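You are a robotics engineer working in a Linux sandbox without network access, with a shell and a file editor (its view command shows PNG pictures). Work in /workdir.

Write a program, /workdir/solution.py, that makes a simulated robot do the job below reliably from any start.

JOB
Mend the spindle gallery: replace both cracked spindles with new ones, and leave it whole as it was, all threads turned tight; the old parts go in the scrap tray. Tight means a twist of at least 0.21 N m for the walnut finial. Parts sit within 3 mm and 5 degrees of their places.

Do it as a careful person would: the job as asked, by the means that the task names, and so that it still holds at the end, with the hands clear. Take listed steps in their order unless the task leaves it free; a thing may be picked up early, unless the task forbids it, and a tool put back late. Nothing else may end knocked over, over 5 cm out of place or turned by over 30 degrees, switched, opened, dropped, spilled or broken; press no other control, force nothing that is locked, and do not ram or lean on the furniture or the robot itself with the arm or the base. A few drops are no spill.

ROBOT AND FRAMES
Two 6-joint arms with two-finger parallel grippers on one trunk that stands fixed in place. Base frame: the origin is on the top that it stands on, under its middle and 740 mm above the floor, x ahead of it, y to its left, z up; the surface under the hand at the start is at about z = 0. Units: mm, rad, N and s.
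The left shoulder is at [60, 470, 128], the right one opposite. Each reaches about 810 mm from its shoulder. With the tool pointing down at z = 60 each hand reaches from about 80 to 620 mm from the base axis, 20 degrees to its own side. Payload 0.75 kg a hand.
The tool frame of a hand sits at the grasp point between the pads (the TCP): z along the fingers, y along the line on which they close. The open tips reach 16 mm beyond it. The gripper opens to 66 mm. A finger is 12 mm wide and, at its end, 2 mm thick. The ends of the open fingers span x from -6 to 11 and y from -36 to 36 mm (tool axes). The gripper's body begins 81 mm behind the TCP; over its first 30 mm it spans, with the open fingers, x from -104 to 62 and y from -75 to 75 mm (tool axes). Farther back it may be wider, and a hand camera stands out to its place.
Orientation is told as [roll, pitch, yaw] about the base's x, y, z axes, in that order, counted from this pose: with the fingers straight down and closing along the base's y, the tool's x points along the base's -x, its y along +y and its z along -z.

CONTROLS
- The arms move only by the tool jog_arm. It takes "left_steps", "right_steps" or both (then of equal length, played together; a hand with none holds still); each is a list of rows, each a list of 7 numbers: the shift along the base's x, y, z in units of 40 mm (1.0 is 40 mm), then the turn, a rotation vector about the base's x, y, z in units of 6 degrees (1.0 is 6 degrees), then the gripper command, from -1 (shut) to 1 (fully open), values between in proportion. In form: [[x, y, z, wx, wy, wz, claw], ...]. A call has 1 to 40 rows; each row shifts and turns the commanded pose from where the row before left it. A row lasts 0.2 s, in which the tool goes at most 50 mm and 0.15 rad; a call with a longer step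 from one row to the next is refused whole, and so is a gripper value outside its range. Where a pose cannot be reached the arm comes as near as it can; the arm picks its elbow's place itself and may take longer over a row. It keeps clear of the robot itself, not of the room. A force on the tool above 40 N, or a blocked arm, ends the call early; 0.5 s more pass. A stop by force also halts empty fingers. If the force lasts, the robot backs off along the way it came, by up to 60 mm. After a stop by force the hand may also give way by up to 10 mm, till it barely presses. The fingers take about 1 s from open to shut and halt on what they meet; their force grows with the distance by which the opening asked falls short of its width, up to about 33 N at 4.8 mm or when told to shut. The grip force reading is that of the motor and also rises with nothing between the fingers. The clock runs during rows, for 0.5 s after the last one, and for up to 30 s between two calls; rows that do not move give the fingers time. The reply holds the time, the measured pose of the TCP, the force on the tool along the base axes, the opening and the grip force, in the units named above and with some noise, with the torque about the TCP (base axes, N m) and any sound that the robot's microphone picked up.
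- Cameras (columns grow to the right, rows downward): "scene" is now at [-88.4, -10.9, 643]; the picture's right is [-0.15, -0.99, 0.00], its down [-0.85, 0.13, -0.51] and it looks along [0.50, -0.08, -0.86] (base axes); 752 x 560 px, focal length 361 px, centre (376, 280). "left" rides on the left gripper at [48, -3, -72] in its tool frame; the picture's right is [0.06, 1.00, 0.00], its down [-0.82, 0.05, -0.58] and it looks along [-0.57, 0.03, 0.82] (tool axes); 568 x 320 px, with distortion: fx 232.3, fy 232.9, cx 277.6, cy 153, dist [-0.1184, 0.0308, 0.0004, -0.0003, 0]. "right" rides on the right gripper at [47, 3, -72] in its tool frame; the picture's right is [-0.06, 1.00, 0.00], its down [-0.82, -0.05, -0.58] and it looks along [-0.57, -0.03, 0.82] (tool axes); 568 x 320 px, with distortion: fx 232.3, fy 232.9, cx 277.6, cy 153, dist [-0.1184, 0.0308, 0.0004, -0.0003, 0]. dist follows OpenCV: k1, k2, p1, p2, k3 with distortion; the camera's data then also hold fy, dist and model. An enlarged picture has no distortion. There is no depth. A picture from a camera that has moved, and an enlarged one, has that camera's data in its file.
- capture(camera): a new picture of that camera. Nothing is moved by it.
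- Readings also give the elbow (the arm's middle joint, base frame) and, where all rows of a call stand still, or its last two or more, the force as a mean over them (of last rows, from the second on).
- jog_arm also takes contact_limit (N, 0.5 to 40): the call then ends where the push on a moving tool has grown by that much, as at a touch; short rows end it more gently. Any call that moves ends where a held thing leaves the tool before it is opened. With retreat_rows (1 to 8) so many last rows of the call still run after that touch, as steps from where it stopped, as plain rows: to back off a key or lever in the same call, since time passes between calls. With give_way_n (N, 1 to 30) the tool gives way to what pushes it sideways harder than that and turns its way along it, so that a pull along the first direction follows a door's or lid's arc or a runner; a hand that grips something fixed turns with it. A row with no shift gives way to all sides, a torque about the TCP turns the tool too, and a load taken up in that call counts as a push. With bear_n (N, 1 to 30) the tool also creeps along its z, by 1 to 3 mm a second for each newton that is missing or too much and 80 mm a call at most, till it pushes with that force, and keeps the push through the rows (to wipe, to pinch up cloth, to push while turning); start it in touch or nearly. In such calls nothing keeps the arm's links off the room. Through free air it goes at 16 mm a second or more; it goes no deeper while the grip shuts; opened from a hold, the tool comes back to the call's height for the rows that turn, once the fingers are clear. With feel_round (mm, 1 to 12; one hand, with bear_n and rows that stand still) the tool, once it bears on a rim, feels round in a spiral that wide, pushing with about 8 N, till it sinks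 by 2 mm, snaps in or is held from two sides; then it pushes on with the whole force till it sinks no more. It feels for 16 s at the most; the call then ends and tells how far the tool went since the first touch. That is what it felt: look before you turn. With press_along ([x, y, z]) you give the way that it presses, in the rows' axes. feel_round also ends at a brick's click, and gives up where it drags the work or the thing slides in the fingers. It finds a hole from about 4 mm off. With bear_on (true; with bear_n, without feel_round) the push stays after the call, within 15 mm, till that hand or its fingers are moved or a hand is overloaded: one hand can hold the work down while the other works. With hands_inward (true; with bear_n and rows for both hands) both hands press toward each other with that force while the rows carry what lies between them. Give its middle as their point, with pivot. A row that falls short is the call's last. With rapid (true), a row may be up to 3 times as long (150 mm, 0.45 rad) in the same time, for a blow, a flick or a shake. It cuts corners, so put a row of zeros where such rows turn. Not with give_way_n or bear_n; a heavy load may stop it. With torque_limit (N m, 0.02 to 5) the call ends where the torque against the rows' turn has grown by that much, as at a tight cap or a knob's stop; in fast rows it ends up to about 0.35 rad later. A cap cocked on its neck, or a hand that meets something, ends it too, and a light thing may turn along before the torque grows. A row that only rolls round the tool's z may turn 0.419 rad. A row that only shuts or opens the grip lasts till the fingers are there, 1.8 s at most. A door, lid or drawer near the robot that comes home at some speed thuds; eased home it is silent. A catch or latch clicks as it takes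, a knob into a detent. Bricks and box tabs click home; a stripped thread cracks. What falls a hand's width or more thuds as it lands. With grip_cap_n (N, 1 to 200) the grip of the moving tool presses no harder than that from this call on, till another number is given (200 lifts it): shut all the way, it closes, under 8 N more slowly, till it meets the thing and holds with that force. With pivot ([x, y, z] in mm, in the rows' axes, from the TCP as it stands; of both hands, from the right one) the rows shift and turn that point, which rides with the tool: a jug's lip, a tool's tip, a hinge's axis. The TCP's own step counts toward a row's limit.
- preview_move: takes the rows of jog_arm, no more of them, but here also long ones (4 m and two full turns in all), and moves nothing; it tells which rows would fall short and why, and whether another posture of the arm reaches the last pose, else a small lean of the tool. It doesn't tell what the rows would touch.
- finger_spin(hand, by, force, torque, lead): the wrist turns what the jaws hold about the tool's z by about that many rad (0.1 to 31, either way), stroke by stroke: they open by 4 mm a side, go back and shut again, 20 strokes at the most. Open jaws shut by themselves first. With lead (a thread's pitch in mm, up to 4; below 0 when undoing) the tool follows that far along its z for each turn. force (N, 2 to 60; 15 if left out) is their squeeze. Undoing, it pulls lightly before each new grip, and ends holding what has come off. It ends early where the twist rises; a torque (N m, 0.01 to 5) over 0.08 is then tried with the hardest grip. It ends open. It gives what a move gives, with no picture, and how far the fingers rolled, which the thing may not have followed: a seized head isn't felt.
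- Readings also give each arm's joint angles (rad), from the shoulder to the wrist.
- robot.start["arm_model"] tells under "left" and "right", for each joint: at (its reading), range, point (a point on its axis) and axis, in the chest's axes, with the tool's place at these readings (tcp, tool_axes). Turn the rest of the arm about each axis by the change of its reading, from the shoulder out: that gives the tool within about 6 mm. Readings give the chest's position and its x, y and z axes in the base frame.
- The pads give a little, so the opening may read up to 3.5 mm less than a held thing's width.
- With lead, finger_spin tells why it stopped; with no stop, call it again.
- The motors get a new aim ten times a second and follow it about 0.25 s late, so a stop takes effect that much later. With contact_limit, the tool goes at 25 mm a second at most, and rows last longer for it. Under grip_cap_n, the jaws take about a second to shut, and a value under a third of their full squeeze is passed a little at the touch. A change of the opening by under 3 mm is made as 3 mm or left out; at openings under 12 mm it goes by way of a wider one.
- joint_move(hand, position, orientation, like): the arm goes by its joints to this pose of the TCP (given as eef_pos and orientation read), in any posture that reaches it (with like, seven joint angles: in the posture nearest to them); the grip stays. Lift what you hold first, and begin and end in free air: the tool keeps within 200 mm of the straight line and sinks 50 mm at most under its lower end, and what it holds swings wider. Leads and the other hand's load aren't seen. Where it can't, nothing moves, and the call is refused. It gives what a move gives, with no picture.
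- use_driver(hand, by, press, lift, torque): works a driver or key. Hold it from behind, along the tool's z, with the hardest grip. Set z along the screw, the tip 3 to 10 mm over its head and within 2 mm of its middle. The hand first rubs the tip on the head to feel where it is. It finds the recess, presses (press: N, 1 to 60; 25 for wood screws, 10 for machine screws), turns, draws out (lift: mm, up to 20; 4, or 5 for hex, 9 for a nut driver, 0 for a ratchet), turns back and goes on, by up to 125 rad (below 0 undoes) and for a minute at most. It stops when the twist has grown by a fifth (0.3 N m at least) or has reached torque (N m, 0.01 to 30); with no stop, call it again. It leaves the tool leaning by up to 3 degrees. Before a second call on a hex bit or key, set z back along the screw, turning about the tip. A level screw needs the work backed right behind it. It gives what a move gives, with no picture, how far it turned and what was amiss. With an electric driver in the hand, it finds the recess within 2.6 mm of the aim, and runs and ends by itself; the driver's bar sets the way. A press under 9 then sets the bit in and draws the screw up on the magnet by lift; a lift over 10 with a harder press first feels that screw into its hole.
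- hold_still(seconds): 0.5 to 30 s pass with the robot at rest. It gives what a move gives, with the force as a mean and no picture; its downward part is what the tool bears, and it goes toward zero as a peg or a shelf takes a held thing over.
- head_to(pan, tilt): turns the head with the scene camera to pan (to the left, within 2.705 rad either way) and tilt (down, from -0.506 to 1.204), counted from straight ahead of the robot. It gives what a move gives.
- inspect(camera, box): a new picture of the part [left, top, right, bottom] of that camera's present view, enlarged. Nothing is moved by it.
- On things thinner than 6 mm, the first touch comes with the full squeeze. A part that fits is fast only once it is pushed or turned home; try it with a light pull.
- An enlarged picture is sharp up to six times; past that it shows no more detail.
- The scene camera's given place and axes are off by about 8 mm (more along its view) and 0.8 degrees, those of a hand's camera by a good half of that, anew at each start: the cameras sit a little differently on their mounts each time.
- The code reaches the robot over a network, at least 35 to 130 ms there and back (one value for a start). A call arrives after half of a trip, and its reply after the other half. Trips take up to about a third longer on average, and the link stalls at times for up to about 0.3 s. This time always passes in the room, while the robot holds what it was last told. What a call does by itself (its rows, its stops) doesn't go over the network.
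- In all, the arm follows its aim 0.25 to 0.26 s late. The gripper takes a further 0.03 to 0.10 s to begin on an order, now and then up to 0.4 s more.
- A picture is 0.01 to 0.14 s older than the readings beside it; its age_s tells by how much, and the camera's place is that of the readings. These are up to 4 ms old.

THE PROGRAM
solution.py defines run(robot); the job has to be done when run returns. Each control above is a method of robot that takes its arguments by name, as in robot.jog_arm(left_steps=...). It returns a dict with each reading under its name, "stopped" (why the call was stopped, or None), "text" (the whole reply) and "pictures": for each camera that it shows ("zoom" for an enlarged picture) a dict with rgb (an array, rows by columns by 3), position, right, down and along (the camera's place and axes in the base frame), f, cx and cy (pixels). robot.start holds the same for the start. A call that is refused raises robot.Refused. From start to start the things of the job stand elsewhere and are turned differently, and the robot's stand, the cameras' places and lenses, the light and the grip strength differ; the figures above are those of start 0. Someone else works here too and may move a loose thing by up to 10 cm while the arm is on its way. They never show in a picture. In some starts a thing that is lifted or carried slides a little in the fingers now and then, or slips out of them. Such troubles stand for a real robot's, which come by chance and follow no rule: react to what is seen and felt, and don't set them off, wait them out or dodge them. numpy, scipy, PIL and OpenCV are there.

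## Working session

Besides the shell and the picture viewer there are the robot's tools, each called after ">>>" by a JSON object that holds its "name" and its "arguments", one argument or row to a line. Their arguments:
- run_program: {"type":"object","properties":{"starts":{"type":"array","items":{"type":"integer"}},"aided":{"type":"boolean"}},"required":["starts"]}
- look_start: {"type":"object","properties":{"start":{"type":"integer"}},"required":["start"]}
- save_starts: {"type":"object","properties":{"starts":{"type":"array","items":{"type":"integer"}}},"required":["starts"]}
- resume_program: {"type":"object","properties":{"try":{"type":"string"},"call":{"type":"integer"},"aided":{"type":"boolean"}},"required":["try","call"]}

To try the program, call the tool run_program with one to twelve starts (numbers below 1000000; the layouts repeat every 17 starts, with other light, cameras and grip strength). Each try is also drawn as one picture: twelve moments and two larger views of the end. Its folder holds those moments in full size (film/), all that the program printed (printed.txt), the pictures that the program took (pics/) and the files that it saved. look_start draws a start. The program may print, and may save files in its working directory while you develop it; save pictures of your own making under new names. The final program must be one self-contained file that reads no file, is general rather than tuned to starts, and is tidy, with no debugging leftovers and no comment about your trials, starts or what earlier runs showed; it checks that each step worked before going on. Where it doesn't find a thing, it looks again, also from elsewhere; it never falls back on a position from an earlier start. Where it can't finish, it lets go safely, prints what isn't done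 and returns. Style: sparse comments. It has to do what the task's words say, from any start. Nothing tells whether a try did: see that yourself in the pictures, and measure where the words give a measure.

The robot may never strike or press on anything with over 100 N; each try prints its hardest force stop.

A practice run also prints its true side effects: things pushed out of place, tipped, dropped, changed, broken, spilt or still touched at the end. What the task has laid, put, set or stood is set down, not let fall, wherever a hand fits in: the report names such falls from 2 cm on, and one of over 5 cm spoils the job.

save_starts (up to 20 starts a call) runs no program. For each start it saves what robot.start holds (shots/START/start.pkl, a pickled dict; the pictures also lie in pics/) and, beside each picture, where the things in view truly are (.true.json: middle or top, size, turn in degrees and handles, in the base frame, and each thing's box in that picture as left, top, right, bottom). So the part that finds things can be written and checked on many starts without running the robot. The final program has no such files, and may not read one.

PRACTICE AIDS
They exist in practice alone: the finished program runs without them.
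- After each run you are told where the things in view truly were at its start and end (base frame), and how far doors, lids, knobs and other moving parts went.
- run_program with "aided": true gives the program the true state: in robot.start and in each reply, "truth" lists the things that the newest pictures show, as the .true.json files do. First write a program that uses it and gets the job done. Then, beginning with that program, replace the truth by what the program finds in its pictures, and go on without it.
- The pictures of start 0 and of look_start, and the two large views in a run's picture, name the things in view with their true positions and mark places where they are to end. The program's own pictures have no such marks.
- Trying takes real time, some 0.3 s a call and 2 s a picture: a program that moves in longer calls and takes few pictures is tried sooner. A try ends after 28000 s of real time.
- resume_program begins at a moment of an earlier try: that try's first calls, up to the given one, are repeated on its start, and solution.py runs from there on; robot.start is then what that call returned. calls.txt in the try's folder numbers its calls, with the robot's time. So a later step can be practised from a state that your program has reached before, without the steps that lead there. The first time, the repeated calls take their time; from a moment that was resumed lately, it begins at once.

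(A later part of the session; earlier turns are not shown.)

```bash
cd /workdir; wc -l src/*.py; cat src/a_geom.py src/a2_parts.py
```

```text
   53 src/a2_parts.py
  225 src/a_geom.py
  359 src/b_vision.py
  280 src/c_arm.py
  187 src/d_find.py
  186 src/e_hand.py
  560 src/f_job.py
 1850 total
"""Mend the spindle gallery: swap both cracked spindles, refit the handrail, tighten the finial."""
import functools

import cv2
import numpy as np
from scipy.spatial.distance import cdist
from scipy.spatial.transform import Rotation

DEG = np.pi / 180
UP = np.array([0.0, 0.0, 1.0])


class Trouble(Exception):
    """A step could not be done."""


class OutOfReach(Trouble):
    """A hand has no pose from which to do a step."""


# ---------------------------------------------------------------- poses

def turn(v):
    return cv2.Rodrigues(np.asarray(v, float))[0]


def rotvec(R):
    return Rotation.from_matrix(R).as_rotvec()


def pose(p=(0, 0, 0), R=None, yaw=0.0):
    T = np.eye(4)
    T[:3, :3] = turn(UP * yaw) if R is None else R
    T[:3, 3] = p
    return T


def inv(T):
    return pose(-T[:3, :3].T @ T[:3, 3], T[:3, :3].T)


def apply(T, p):
    return np.asarray(p, float) @ T[:3, :3].T + T[:3, 3]


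def shifted(T, d):
    return pose(T[:3, 3] + d, T[:3, :3])


def yaw_of(T):
    return np.arctan2(T[1, 0], T[0, 0])


def tilt_of(T):
    return np.arccos(min(1.0, abs(T[2, 2])))


def wrap(a, period=2 * np.pi):
    return (a + period / 2) % period - period / 2


def unit(v):
    return v / (np.linalg.norm(v, axis=-1, keepdims=True) + 1e-12)


def heading(a):
    return np.array([np.cos(a), np.sin(a), 0.0])


def ramp(x, low, high):
    return np.clip((x - low) / (high - low), 0, 1)


def grid(*axes):
    return np.stack(np.meshgrid(*axes, indexing="ij"), -1).reshape(-1, len(axes))


def tool_yaw(T):
    return np.arctan2(-T[0, 1], T[1, 1])


def tool_pose(p, yaw, lean=0.0):
    """Fingers down; a positive lean swings the tips away from the camera's side."""
    return pose(p, turn(UP * yaw) @ turn([0, -lean, 0]) @ np.diag([-1.0, 1, -1]))


# ---------------------------------------------------------------- shapes

class Box:
    def __init__(self, centre, size, foot_edges=True):
        self.c, self.h, self.foot_edges = np.array(centre, float), np.array(size, float) / 2, foot_edges

    def edges(self, eye, step):
        """Points, tangents and outward directions of the edges that face the eye."""
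        out = []
        e = eye - self.c
        for k, i, j in ((0, 1, 2), (1, 0, 2), (2, 0, 1)):
            n = max(2, int(2 * self.h[k] / step))
            for si in (-1, 1):
                for sj in (-1, 1):
                    front = si * e[i] > self.h[i], sj * e[j] > self.h[j]
                    if not any(front) or (j == 2 and sj < 0 and not self.foot_edges):
                        continue
                    P, D, N = np.zeros((3, n, 3))
                    P[:, k] = ((np.arange(n) + 0.5) / n * 2 - 1) * (self.h[k] - 1)
                    P[:, i], P[:, j], D[:, k] = si * self.h[i], sj * self.h[j], 1
                    if not all(front):
                        N[:, i], N[:, j] = si, sj
                    out.append((P + self.c, D, N))
        return out

    def hides(self, P, eye):
        d = eye - P
        d = np.where(np.abs(d) < 1e-9, 1e-9, d)
        a, b = (self.c - self.h + 0.1 - P) / d, (self.c + self.h - 0.1 - P) / d
        return np.maximum(np.minimum(a, b).max(1), 0) < np.minimum(np.maximum(a, b).min(1), 1)

    def distance(self, P):
        d = np.abs(P - self.c) - self.h
        return np.linalg.norm(np.maximum(d, 0), axis=-1) + np.minimum(d.max(-1), 0)


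class Turned:
    """A solid of revolution about z; the profile is (radius, height), rising."""

    def __init__(self, profile, at=(0, 0, 0)):
        self.rz, self.c = np.array(profile, float), np.array(at, float)

    def edges(self, eye, step):
        e = eye - self.c
        rho, phi = np.hypot(e[0], e[1]), np.arctan2(e[1], e[0])
        rz = np.vstack([[0, self.rz[0, 1]], self.rz, [0, self.rz[-1, 1]]])
        seg = np.diff(rz, axis=0)
        nrm = unit(np.c_[seg[:, 1], -seg[:, 0]])
        out = []
        for k in range(1, len(seg)):
            r, z = rz[k]
            a, b = nrm[k - 1], nrm[k]
            th = np.linspace(0, 2 * np.pi, max(12, int(2 * np.pi * r / step * 1.5)), endpoint=False)
            fa, fb = (m[0] * (rho * np.cos(th - phi) - r) + m[1] * (e[2] - z) > 0 for m in (a, b))
            convex = a[0] * b[1] - a[1] * b[0] > 0
            rim = (fa != fb) & convex
            keep = rim | (fa & fb & convex & (a @ b < 0.5))
            c, s, m = np.cos(th[keep]), np.sin(th[keep]), unit(a + b)
            out.append((np.c_[r * c, r * s, z + 0 * c] + self.c, np.c_[-s, c, 0 * c],
                        np.c_[m[0] * c, m[0] * s, m[1] + 0 * c] * rim[keep, None]))
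            if k < len(seg) - 1 and b[0] * rho > 1e-6:
                cos = (b[0] * r - b[1] * (e[2] - z)) / (b[0] * rho)
                n = int(np.hypot(*seg[k]) / step * 1.5 + 0.5)
                if abs(cos) < 1 and n:
                    q = rz[k] + np.outer((np.arange(n) + 0.5) / n, seg[k])
                    for t in (phi + np.arccos(cos), phi - np.arccos(cos)):
                        M = np.array([heading(t), UP])
                        out.append((q @ M + self.c, np.tile(unit(seg[k]) @ M, (n, 1)), np.tile(b @ M, (n, 1))))
        return out

    def hides(self, P, eye):
        p, d = P - self.c, eye - P
        (z0, z1), big = self.rz[[0, -1], 1], self.rz[:, 0].max()
        a, b = (d[:, :2] ** 2).sum(1) + 1e-9, (p[:, :2] * d[:, :2]).sum(1)
        disc = b * b - a * ((p[:, :2] ** 2).sum(1) - big ** 2)
        root = np.sqrt(np.maximum(disc, 0))
        dz = np.where(np.abs(d[:, 2]) < 1e-9, 1e-9, d[:, 2])
        ta, tb = (z0 + 0.1 - p[:, 2]) / dz, (z1 - 0.1 - p[:, 2]) / dz
        lo = np.maximum.reduce([(-b - root) / a, np.minimum(ta, tb), 0 * a])
        hi = np.minimum.reduce([(-b + root) / a, np.maximum(ta, tb), 0 * a + 1])
        hit = (disc > 0) & (lo < hi)
        t = lo[hit, None] + (hi - lo)[hit, None] * np.linspace(0, 1, 40)
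        q = p[hit, None] + t[..., None] * d[hit, None]
        hit[hit] = (np.hypot(q[..., 0], q[..., 1]) < np.interp(q[..., 2], self.rz[:, 1], self.rz[:, 0]) - 0.2).any(1)
        return hit

    def distance(self, P):
        p = P - self.c
        z = np.clip(p[..., 2:] + [-25, -12, -5, 0, 5, 12, 25], self.rz[0, 1], self.rz[-1, 1])
        out = np.hypot(p[..., :1], p[..., 1:2]) - np.interp(z, self.rz[:, 1], self.rz[:, 0])
        return np.hypot(np.maximum(out, 0), p[..., 2:] - z).min(-1)


class Mark:
    """Edges without a body."""

    def hides(self, P, eye):
        return np.zeros(len(P), bool)

    def distance(self, P):
        return np.full(P.shape[:-1], np.inf)


class Bulk(Box):
    """A body to keep clear of, without edges."""

    hides = Mark.hides

    def edges(self, eye, step):
        return []


class Hole(Mark):
    """The mouth of a hole in a face that looks up."""

    def __init__(self, radius, at):
        self.r, self.c = radius, np.array(at, float)

    def edges(self, eye, step):
        if eye[2] <= self.c[2]:
            return []
        th = np.linspace(0, 2 * np.pi, max(12, int(9 * self.r / step)), endpoint=False)
        c, s = np.cos(th), np.sin(th)
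        return [(np.c_[c, s, 0 * c] * self.r + self.c, np.c_[-s, c, 0 * c], np.zeros((len(c), 3)))]


class Wire(Mark):
    """A line of corners that is always in sight."""

    def __init__(self, corners):
        self.corners = np.array(corners, float)
        self.c = self.corners.mean(0)

    def edges(self, eye, step):
        out = []
        for a, b in zip(self.corners, self.corners[1:]):
            n = max(1, int(2 * np.linalg.norm(b - a) / step))
            out.append((a + np.outer((np.arange(n) + 0.5) / n, b - a), np.tile(unit(b - a), (n, 1)), np.zeros((n, 3))))
        return out


# ---------------------------------------------------------------- the parts (mm)

SLOTS = (-126.0, -84.0, -42.0, 42.0, 84.0, 126.0)
BASE_TOP, RAIL_SEAT, RAIL_TOP, STUD_TOP, HOLDER_TOP = 30.0, 126.0, 144.0, 154.0, 22.0
TENON, SPINDLE_LENGTH = 10.0, 116.0
HOLDER_SLOTS = [(x, y) for x in (-69.0, -23.0, 23.0, 69.0) for y in (-25.0, 25.0)]

BASE = [Box((0, 0, 19), (300, 44, 22), False), Box((-112, 0, 4), (28, 96, 8), False),
        Box((112, 0, 4), (28, 96, 8), False), Box((0, 0, 78), (21, 21, 96), False),
        Turned([(4, RAIL_SEAT), (4, STUD_TOP - 2), (3, STUD_TOP)])] + [Hole(5.5, (x, 0, BASE_TOP)) for x in SLOTS]
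RAIL = [Box((0, 0, 9), (300, 32, 18)), Hole(4.5, (0, 0, 18))]
HALF_SPINDLE = [(3.6, 0), (5, 1.6), (5, 10), (9, 10.01), (9, 19), (6.5, 22.5), (8.2, 26), (6.6, 30.5), (9.5, 48)]
SPINDLE = [Turned(HALF_SPINDLE + [(r, SPINDLE_LENGTH - z) for r, z in HALF_SPINDLE[::-1]])]
FINIAL = [Turned([(12, 0), (12, 3.5), (16.5, 8.5), (16.5, 22.5), (12.3, 30), (5, 33.5)])]
HOLDER = [Box((0, 0, 11), (184, 96, 22), False)] + [Hole(5.5, (x, y, HOLDER_TOP)) for x, y in HOLDER_SLOTS]
TRAY = [Wire([(x, -85, 30), (x, 85, 30)]) for x in (-65, 65)] + [Wire([(-55, y, 30), (55, y, 30)]) for y in (-95, 95)]
TRAY += [Bulk((x, 0, 15), (5, 190, 30)) for x in (-62.5, 62.5)] + [Bulk((0, y, 15), (130, 5, 30)) for y in (-92.5, 92.5)]
LEAFLET_FACE = [(-210, -91, 0), (210, -91, 0), (210, 57, 265), (-210, 57, 265)]
LEAFLET = [Wire(LEAFLET_FACE + LEAFLET_FACE[:1])]
LEAFLET += [Bulk((0, 2.5 + 7.4 * k, 13.25 * (k + 1)), (420, 187 - 14.8 * k, 26.5 * (k + 1))) for k in range(10)]
STAND = [Turned([(58, 0), (58, 50), (36, 80), (36, 660)])]
STAND += [Turned([(135, 0), (135, 15), (90, 16), (90, 170)], (60, y, 0)) for y in (-470, 470)]


def rectangle(length, width, z):
    return [(-length / 2, -width / 2, z), (length / 2, -width / 2, z), (length / 2, width / 2, z), (-length / 2, width / 2, z)]


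def finger_corners(width, side, length=25.0):
    """Outline of a fingertip as its own hand's camera sees it, in the tool frame."""
    y = width / 2 - 0.05
    return np.array([(8.05 + 0.2 * length, y + 1.55 + 0.457 * length, 16 - length), (8.05, y + 1.55, 16), (8.05, y, 16),
                     (-2.05, y, 16), (-2.05 - 0.358 * length, y + 0.1 * length, 16 - length)]) * [1, side, 1]


def frustum(near, far, count):
    """Points that fill the space between two rectangles, each given as x0, x1, y0, y1, z."""
    a, b, c = grid(*(np.linspace(0, 1, n) for n in count)).T
    x0, x1, y0, y1, z = (np.outer(1 - c, near) + np.outer(c, far)).T
    return np.c_[x0 + a * (x1 - x0), y0 + b * (y1 - y0), z]


@functools.lru_cache(None)
def hand_parts(width):
    """Point clouds in the tool frame: two fingertips, their roots, the body, the camera and the wrist."""
    y = width / 2
    tip, knuckle, root = (-6, 9, y, y + 2, 16), (-16, 16, y, y + 20, -22), (-34, 28, y, y + 42, -81)
    parts = [frustum(a, b, (4, 2, 6)) * [1, s, 1] for a, b in ((tip, knuckle), (knuckle, root)) for s in (1, -1)]
    return parts + [frustum((-104, 62, -75, 75, -81), (-104, 62, -75, 75, -130), (9, 8, 2)),
                    frustum((35, 70, -24, 24, -58), (35, 85, -24, 24, -110), (3, 3, 2)),
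                    frustum((-45, 45, -45, 45, -130), (-45, 45, -45, 45, -240), (3, 3, 4))]
```

```bash
cd /workdir; cat src/b_vision.py
```

```text
# ---------------------------------------------------------------- pictures

class Node:
    """A frame that may ride on another one and may carry shapes."""

    def __init__(self, name, T=None, shapes=(), parent=None):
        self.name, self.shapes, self.parent = name, list(shapes), parent
        self.T = np.eye(4) if T is None else T

    @property
    def world(self):
        return self.T if self.parent is None else self.parent.world @ self.T

    @property
    def at(self):
        return self.world[:3, 3].copy()

    def chain(self):
        return [self] + (self.parent.chain() if self.parent else [])

    def attach(self, parent, world=None):
        world = self.world if world is None else world
        self.parent, self.T = parent, world if parent is None else inv(parent.world) @ world

    def basis(self):
        """The small motion, in base axes, that each of the node's six parameters makes."""
        return np.eye(6) if self.parent is None else np.kron(np.eye(2), self.parent.world[:3, :3])

    def nudge(self, d):
        self.T = pose(self.T[:3, 3] + d[:3], turn(d[3:]) @ self.T[:3, :3])

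    def distance(self, P):
        local = apply(inv(self.world), P)
        return np.min([shape.distance(local) for shape in self.shapes], axis=0)


def spread(shift, tilt=0.0, yaw=0.0, height=None):
    """Covariance of a node's pose: mm and degrees."""
    s = np.array([shift, shift, shift if height is None else height, tilt * DEG, tilt * DEG, yaw * DEG])
    return np.diag(s ** 2)


def flat(shift, yaw=0.0):
    return spread(shift, 0, yaw, 0)


class Belief:
    """The joint covariance of all nodes whose pose is uncertain."""

    def __init__(self):
        self.nodes, self.cov = [], np.zeros((0, 0))

    def block(self, node):
        i = 6 * self.nodes.index(node)
        return slice(i, i + 6)

    def loosen(self, node, cov):
        if node not in self.nodes:
            self.nodes, self.cov = self.nodes + [node], np.pad(self.cov, (0, 6))
        self.cov[self.block(node), self.block(node)] += cov

    def fix(self, node):
        if node in self.nodes:
            self.cov = np.delete(np.delete(self.cov, self.block(node), 0), self.block(node), 1)
            self.nodes = [n for n in self.nodes if n is not node]

    def reset(self, node, cov):
        self.fix(node)
        self.loosen(node, cov)

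    def save(self):
        return self.nodes, self.cov.copy(), [dict(vars(n)) for n in self.nodes]

    def restore(self, saved):
        self.nodes, self.cov = saved[0], saved[1].copy()
        for node, state in zip(self.nodes, saved[2]):
            vars(node).update(state)
            node.nudge(np.zeros(6))


def camera_pose(pic):
    axes = np.array([pic["right"], pic["down"], pic["along"]]).T
    return pose(pic["position"], Rotation.from_matrix(axes).as_matrix())


class View:
    """A picture, with the node of the camera that took it."""

    def __init__(self, pic, camera):
        self.camera, self.rgb = camera, np.asarray(pic["rgb"])
        self.f = np.array([pic["f"], pic.get("fy", pic["f"])])
        self.c = np.array([pic["cx"], pic["cy"]]) - 0.5
        self.dist = np.array(pic.get("dist", np.zeros(5)), float)
        self.size = np.array(self.rgb.shape[1::-1])
        self.smooth = cv2.GaussianBlur(self.rgb.astype(np.float32), (0, 0), 0.7)
        r, g, b = cv2.split(self.smooth)
        self.grey = (r + g + b) / 3
        self.planes = np.dstack([self.grey, 1.2 * (r - b), 1.5 * (r - g)])
        self.blind = np.zeros(self.grey.shape, bool)
        self._relief = {}

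    def pixel(self, Q):
        """Pixels of points given in the camera's axes."""
        xy = Q[..., :2] / np.maximum(Q[..., 2:], 1.0)
        if self.dist.any():
            k1, k2, p1, p2, k3 = self.dist
            x, y = xy[..., 0], xy[..., 1]
            r2 = np.minimum(x * x + y * y, 4.0)
            k = 1 + r2 * (k1 + r2 * (k2 + r2 * k3))
            xy = np.stack([x * k + 2 * p1 * x * y + p2 * (r2 + 2 * x * x),
                           y * k + p1 * (r2 + 2 * y * y) + 2 * p2 * x * y], -1)
        return xy * self.f + self.c

    def project(self, P):
        return self.pixel(apply(inv(self.camera.world), P))

    def on_plane(self, uv, z):
        K = np.array([[self.f[0], 0, self.c[0]], [0, self.f[1], self.c[1]], [0, 0, 1]])
        xy = cv2.undistortPoints(np.array(uv, float).reshape(-1, 1, 2), K, self.dist)[:, 0]
        C = self.camera.world
        d = np.c_[xy, np.ones(len(xy))] @ C[:3, :3].T
        return C[:3, 3] + d * ((z - C[2, 3]) / d[:, 2:])

    def sees(self, uv, margin=2):
        ok = ((uv >= margin) & (uv <= self.size - 1 - margin)).all(-1)
        u, v = np.moveaxis(np.clip(uv, 0, self.size - 1).round().astype(int), -1, 0)
        return ok & ~self.blind[v, u]

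    def cover(self, polygon, margin=3):
        """Mark a polygon of pixels as hidden by the robot."""
        mask = np.zeros(self.blind.shape, np.uint8)
        cv2.fillPoly(mask, [np.clip(polygon, -2e4, 2e4).round().astype(np.int32)], 1)
        self.blind |= cv2.dilate(mask, np.ones((2 * margin + 1,) * 2, np.uint8)) > 0

    def cover_hull(self, P):
        Q = apply(inv(self.camera.world), P)
        if (Q[:, 2] > 30).sum() > 2:
            self.cover(cv2.convexHull(self.pixel(Q[Q[:, 2] > 30]).astype(np.float32))[:, 0])

    @staticmethod
    def read(img, uv):
        line = uv.reshape(-1, 2).astype(np.float32)
        maps = np.pad(line, ((0, -len(line) % 512 or 512), (0, 0))).reshape(-1, 512, 2)
        out = cv2.remap(img, maps, None, cv2.INTER_LINEAR, borderMode=cv2.BORDER_REPLICATE)
        return out.reshape(-1, *img.shape[2:])[:len(line)].reshape(uv.shape[:-1] + img.shape[2:])

    def tint(self, name):
        """How well each pixel has a colour, 0 to 1, judged against the grey bench top."""
        uv = self.project(grid(np.arange(80, 480, 10.0), np.arange(-380, 380, 10.0), [0.0]))
        top = self.read(self.smooth, uv[self.sees(uv)]) + 4
        top = top[(np.ptp(top, axis=1) < 0.3 * top.max(1, initial=0)) & (top.min(1, initial=255) > 50)]
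        r, g, b = cv2.split(np.log((self.smooth + 4) / (np.median(top, 0) if len(top) > 20 else 130)).astype(np.float32))
        red = ramp(r - 2 * g + b, 0.3, 0.5)
        wood = ramp(np.maximum(r - b, 1.8 * (g - b)), 0.18, 0.35) * (1 - red) * ramp(r, -1.6, -1.2)
        glare, plain = ramp(self.smooth[..., :2].min(2), 243, 251), (1 - wood) * (1 - red)
        return {"red": red, "wood": np.maximum(wood, 0.6 * glare), "pale": ramp(g, -0.3, 0.15) * plain,
                "grey": ramp(g, -0.9, -0.6) * plain}[name]

    def relief(self, blur):
        """Edge strength, 0 to 1, for eight edge directions, spread over blur pixels."""
        if blur not in self._relief:
            scale = 1 / (cv2.GaussianBlur(self.grey, (0, 0), 2) + 25)[..., None]
            gx, gy = (cv2.Sobel(self.planes, cv2.CV_32F, *o, scale=0.125) * scale for o in ((1, 0), (0, 1)))
            xx, xy, yy = (gx * gx).sum(2), (gx * gy).sum(2), (gy * gy).sum(2)
            size, angle = np.sqrt(xx + yy), 0.5 * np.arctan2(2 * xy, xx - yy)
            size = size ** 2 / (size ** 2 + 0.08 ** 2) * ~self.blind
            disc = cv2.getStructuringElement(cv2.MORPH_ELLIPSE, (2 * int(blur / 2) + 1,) * 2)
            self._relief[blur] = np.array([
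                cv2.GaussianBlur(cv2.dilate((size * np.cos(angle - k * np.pi / 8) ** 12).astype(np.float32), disc),
                                 (0, 0), 0.6 * blur) for k in range(8)])
        return self._relief[blur]


def hidden(P, eye, things):
    out = np.zeros(len(P), bool)
    for thing in things:
        back = inv(thing.world)
        local, e = apply(back, P), apply(back, eye)
        for shape in thing.shapes:
            out |= shape.hides(local, e)
    return out


class Outline:
    """The visible edge points of some things in one view."""

    def __init__(self, view, things, blockers=(), spacing=5.0):
        self.view, self.things = view, things
        eye = view.camera.at
        parts = [(np.zeros((0, 3)),) * 3 + (np.zeros(0, int),)]
        for k, thing in enumerate(things):
            e = apply(inv(thing.world), eye)
            for shape in thing.shapes:
                step = np.clip(spacing * np.linalg.norm(e - shape.c) / view.f[0], 1.0, 12)
                parts += [(P, D, N, np.full(len(P), k)) for P, D, N in shape.edges(e, step)]
        self.P, self.D, self.N, self.owner = (np.concatenate(a) for a in zip(*parts))
        W = self.placed(self.P)
        self.keep(view.sees(view.project(W)) & (apply(inv(view.camera.world), W)[:, 2] > 20))
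        self.keep(~hidden(self.placed(self.P), eye, list(things) + [b for b in blockers if b not in things]))
        uv = view.project(self.placed(self.P))
        along = view.project(self.placed(self.P + 0.1 * self.D)) - uv
        self.normal = unit(along)[:, ::-1] * [1, -1]
        out = ((view.project(self.placed(self.P + 0.1 * self.N)) - uv) * self.normal).sum(1)
        self.normal[out < 0] *= -1

    def keep(self, mask):
        self.P, self.D, self.N, self.owner = self.P[mask], self.D[mask], self.N[mask], self.owner[mask]

    def placed(self, P):
        W = np.zeros_like(P)
        for k, thing in enumerate(self.things):
            W[self.owner == k] = apply(thing.world, P[self.owner == k])
        return W

    def jacobian(self, free):
        """Change of each point's pixel place with the six small motions of each free node."""
        W = self.placed(self.P)
        uv = self.view.project(W)
        G = np.stack([(self.view.project(W + 0.01 * e) - uv) / 0.01 for e in np.eye(3)], -1)
        J = np.zeros((len(W), 2, 6 * len(free)))
        for i, node in enumerate(free):
            sign = np.array([node in t.chain() for t in self.things], float)[self.owner]
            sign = sign - (node in self.view.camera.chain())
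            if sign.any():
                motion = np.concatenate([G, np.cross((W - node.at)[:, None], G)], 2)
                J[..., 6 * i:6 * i + 6] = motion @ node.basis() * sign[:, None, None]
        return uv, J

    def search(self, uv, reach):
        """Offset along the normal to the likeliest edge, and how clear that edge is."""
        if not len(uv):
            return np.zeros(0), np.zeros(0)
        s = np.arange(-np.ceil(2 * reach + 3), np.ceil(2 * reach + 3) + 0.1, 0.5)
        line = uv[:, None] + s[:, None] * self.normal[:, None]
        side = self.normal[:, None, ::-1] * [1, -1]
        prof = sum(View.read(self.view.planes, line + k * side) for k in (-1.5, 0, 1.5)) / 3
        level = cv2.blur(np.ascontiguousarray(prof[..., 0]), (13, 1))[:, 1:-1] + 25
        raw = np.linalg.norm(prof[:, 2:] - prof[:, :-2], axis=2)
        g = raw / level * self.view.sees(line[:, 1:-1], 1)
        peak = (raw[:, 1:-1] > raw[:, :-2]) & (raw[:, 1:-1] >= raw[:, 2:])
        clear = g[:, 1:-1] ** 2 / (g[:, 1:-1] ** 2 + 0.06 ** 2) * peak
        k = (clear * np.exp(-0.5 * (s[2:-2] / (reach + 0.5)) ** 2)).argmax(1)
        n = np.arange(len(uv))
        a, b, c = raw[n, k], raw[n, k + 1], raw[n, k + 2]
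        return s[k + 2] + 0.25 * np.clip((a - c) / np.minimum(a - 2 * b + c, -1e-6), -1, 1), clear[n, k]


class Fit:
    """Updates the belief so that the things' edges lie on the pictures' edges."""

    def __init__(self, belief, views, things, blockers=(), coarse=True):
        self.views, self.things, self.blockers, self.free = views, things, blockers, belief.nodes
        scale = np.sqrt(np.diag(belief.cov)) + 1e-9
        w, v = np.linalg.eigh(belief.cov / np.outer(scale, scale))
        self.root = scale[:, None] * (v * np.sqrt(np.maximum(w, 0)))[:, w > 1e-9]
        self.z = np.zeros(self.root.shape[1])
        if coarse:
            self.seek()
        belief.cov = self.root @ np.linalg.inv(self.refine()) @ self.root.T
        self.surprise = float(np.linalg.norm(self.z))

    def outlines(self, spacing):
        return [Outline(v, self.things, self.blockers, spacing) for v in self.views]

    def step(self, dz):
        self.z = self.z + dz
        for node, d in zip(self.free, (self.root @ dz).reshape(-1, 6)):
            node.nudge(d)

    def seek(self):
        """Random search over those few directions of the belief that move the edges most."""
        rng = np.random.default_rng(0)
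        axes = None
        for _ in range(7):
            lines = [(o,) + o.jacobian(self.free) for o in self.outlines(9.0) if len(o.P)]
            if not lines:
                return
            if axes is None:
                A = np.concatenate([J.reshape(-1, J.shape[2]) for _, _, J in lines]) @ self.root
                w, v = np.linalg.eigh(A.T @ A / len(A))
                axes = v[:, w >= min(0.1, w[-1])]
                cov = 1.2 * np.eye(axes.shape[1])
            Z = rng.multivariate_normal(np.zeros(len(cov)), cov, 700, method="eigh")
            score, count, widest = 0.0, 0, 0.0
            for o, uv, J in lines:
                moves = np.einsum("pij,sj->spi", J @ (self.root @ axes), Z, optimize=True)
                width = np.sqrt(np.quantile(((moves * o.normal).sum(2) ** 2).mean(0), 0.65))
                widest = max(widest, width)
                maps = o.view.relief(2 ** int(np.clip(np.log2(0.4 * width + 1e-6) + 0.5, 0, 4)))
                k = np.round(np.arctan2(o.normal[:, 1], o.normal[:, 0]) * 8 / np.pi).astype(int) % 8
                q = uv + moves
                u, v = np.moveaxis(np.clip(q, 0, o.view.size - 1).round().astype(int), -1, 0)
                score, count = score + np.where(o.view.sees(q), maps[k, v, u], 0.15).sum(1), count + len(uv)
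            if widest < 1.5:
                return
            best = Z[np.argsort(0.002 * ((Z + self.z @ axes) ** 2).sum(1) - score / count)[:35]]
            self.step(axes @ best[:12].mean(0))
            cov = 0.85 * np.atleast_2d(np.cov(best.T)) + 0.1 * cov

    def refine(self):
        for reach in (4.0, 2.5, 1.5, 1.0):
            lines = self.outlines(5.0)
            for _ in range(2):
                rows = []
                for o in lines:
                    uv, J = o.jacobian(self.free)
                    rows.append(((J * o.normal[..., None]).sum(1) @ self.root, *o.search(uv, reach), o.owner))
                A, r, clear, self.owner = (np.concatenate(a) for a in zip(*rows))
                dz = 0 * self.z
                for _ in range(4):
                    w = clear / (1 + ((r - A @ dz) / (0.6 * reach)) ** 2) ** 2 / 1.5 ** 2
                    H = (A.T * w) @ A + np.eye(len(dz))
                    dz = np.linalg.solve(H, (A.T * w) @ r - self.z)
                self.step(dz)
        per_mm = np.concatenate([o.view.f[0] / np.linalg.norm(o.placed(o.P) - o.view.camera.at, axis=1) for o in lines])
        self.hits = (np.abs(r - A @ dz) < np.maximum(1.2, 0.55 * per_mm)) & (clear > 0.2)
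        return H

    def support(self, *things):
        """Number of the things' edge points that were found, and their share of those expected."""
        mine = np.isin(self.owner, [self.things.index(t) for t in things or self.things])
        return int(self.hits[mine].sum()), float(self.hits[mine].sum() / max(1, mine.sum()))

    def agrees(self, *things, least=0.5):
        """Whether the pictures show as much of these things as they should."""
        hits = self.hits[np.isin(self.owner, [self.things.index(t) for t in things])]
        return hits.sum() + 5 >= least * len(hits)


def sweep(view, patch, tint, centres, yaws, count=6):
    """The likeliest poses for a tinted four-cornered patch with bare bench round its foot."""
    patch, grey, maps = np.array(patch, float), view.tint("grey"), view.relief(4)
    ring = (patch + 30 * np.sign(patch)) * [1, 1, 0]
    ring = np.linspace(ring, np.roll(ring, 1, 0), 4, endpoint=False).reshape(-1, 3)
    a, b = grid(np.linspace(0.1, 0.9, 5), np.linspace(0.2, 0.8, 3)).T
    inner = patch[0] + np.outer(a, patch[1] - patch[0]) + np.outer(b, patch[3] - patch[0])
    uv = view.project(centres + UP * patch[:, 2].mean())
    centres = centres[view.sees(uv) & (view.read(cv2.blur(tint, (7, 7)), uv) > 0.25)]
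    found = []
    for yaw in yaws:
        T = pose(yaw=yaw)
        inside = view.read(tint, view.project(centres[:, None] + apply(T, inner))).mean(1)
        c, inside = centres[inside > 0.45], inside[inside > 0.45]
        corners = view.project(c[:, None] + apply(T, patch))
        side = np.roll(corners, -1, 1) - corners
        q = corners[:, :, None] + side[:, :, None] * np.linspace(0.08, 0.92, 7)[:, None]
        k = np.round(np.arctan2(side[..., 0], -side[..., 1]) * 8 / np.pi).astype(int)[..., None] % 8
        u, v = np.moveaxis(np.clip(q, 0, view.size - 1).round().astype(int), -1, 0)
        edges = np.where(view.sees(q), maps[k, v, u], 0.25).mean(2)
        bare = view.read(grey, view.project(c[:, None] + apply(T, ring))).mean(1)
        score = np.sqrt(inside) * (edges + 0.1).prod(1) ** 0.25 * (1 + ramp(bare, 0.2, 0.6))
        found += [(score[i], c[i], yaw) for i in np.argsort(-score)[:12]]
    best, top = [], max([f[0] for f in found], default=0)
    for score, c, yaw in sorted(found, key=lambda f: -f[0]):
        if score > 0.7 * top and all(np.linalg.norm(c - T[:3, 3]) > 20 or abs(wrap(yaw - yaw_of(T))) > 0.3 for T in best):
            best.append(pose(c, yaw=yaw))
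    return best[:count]
```

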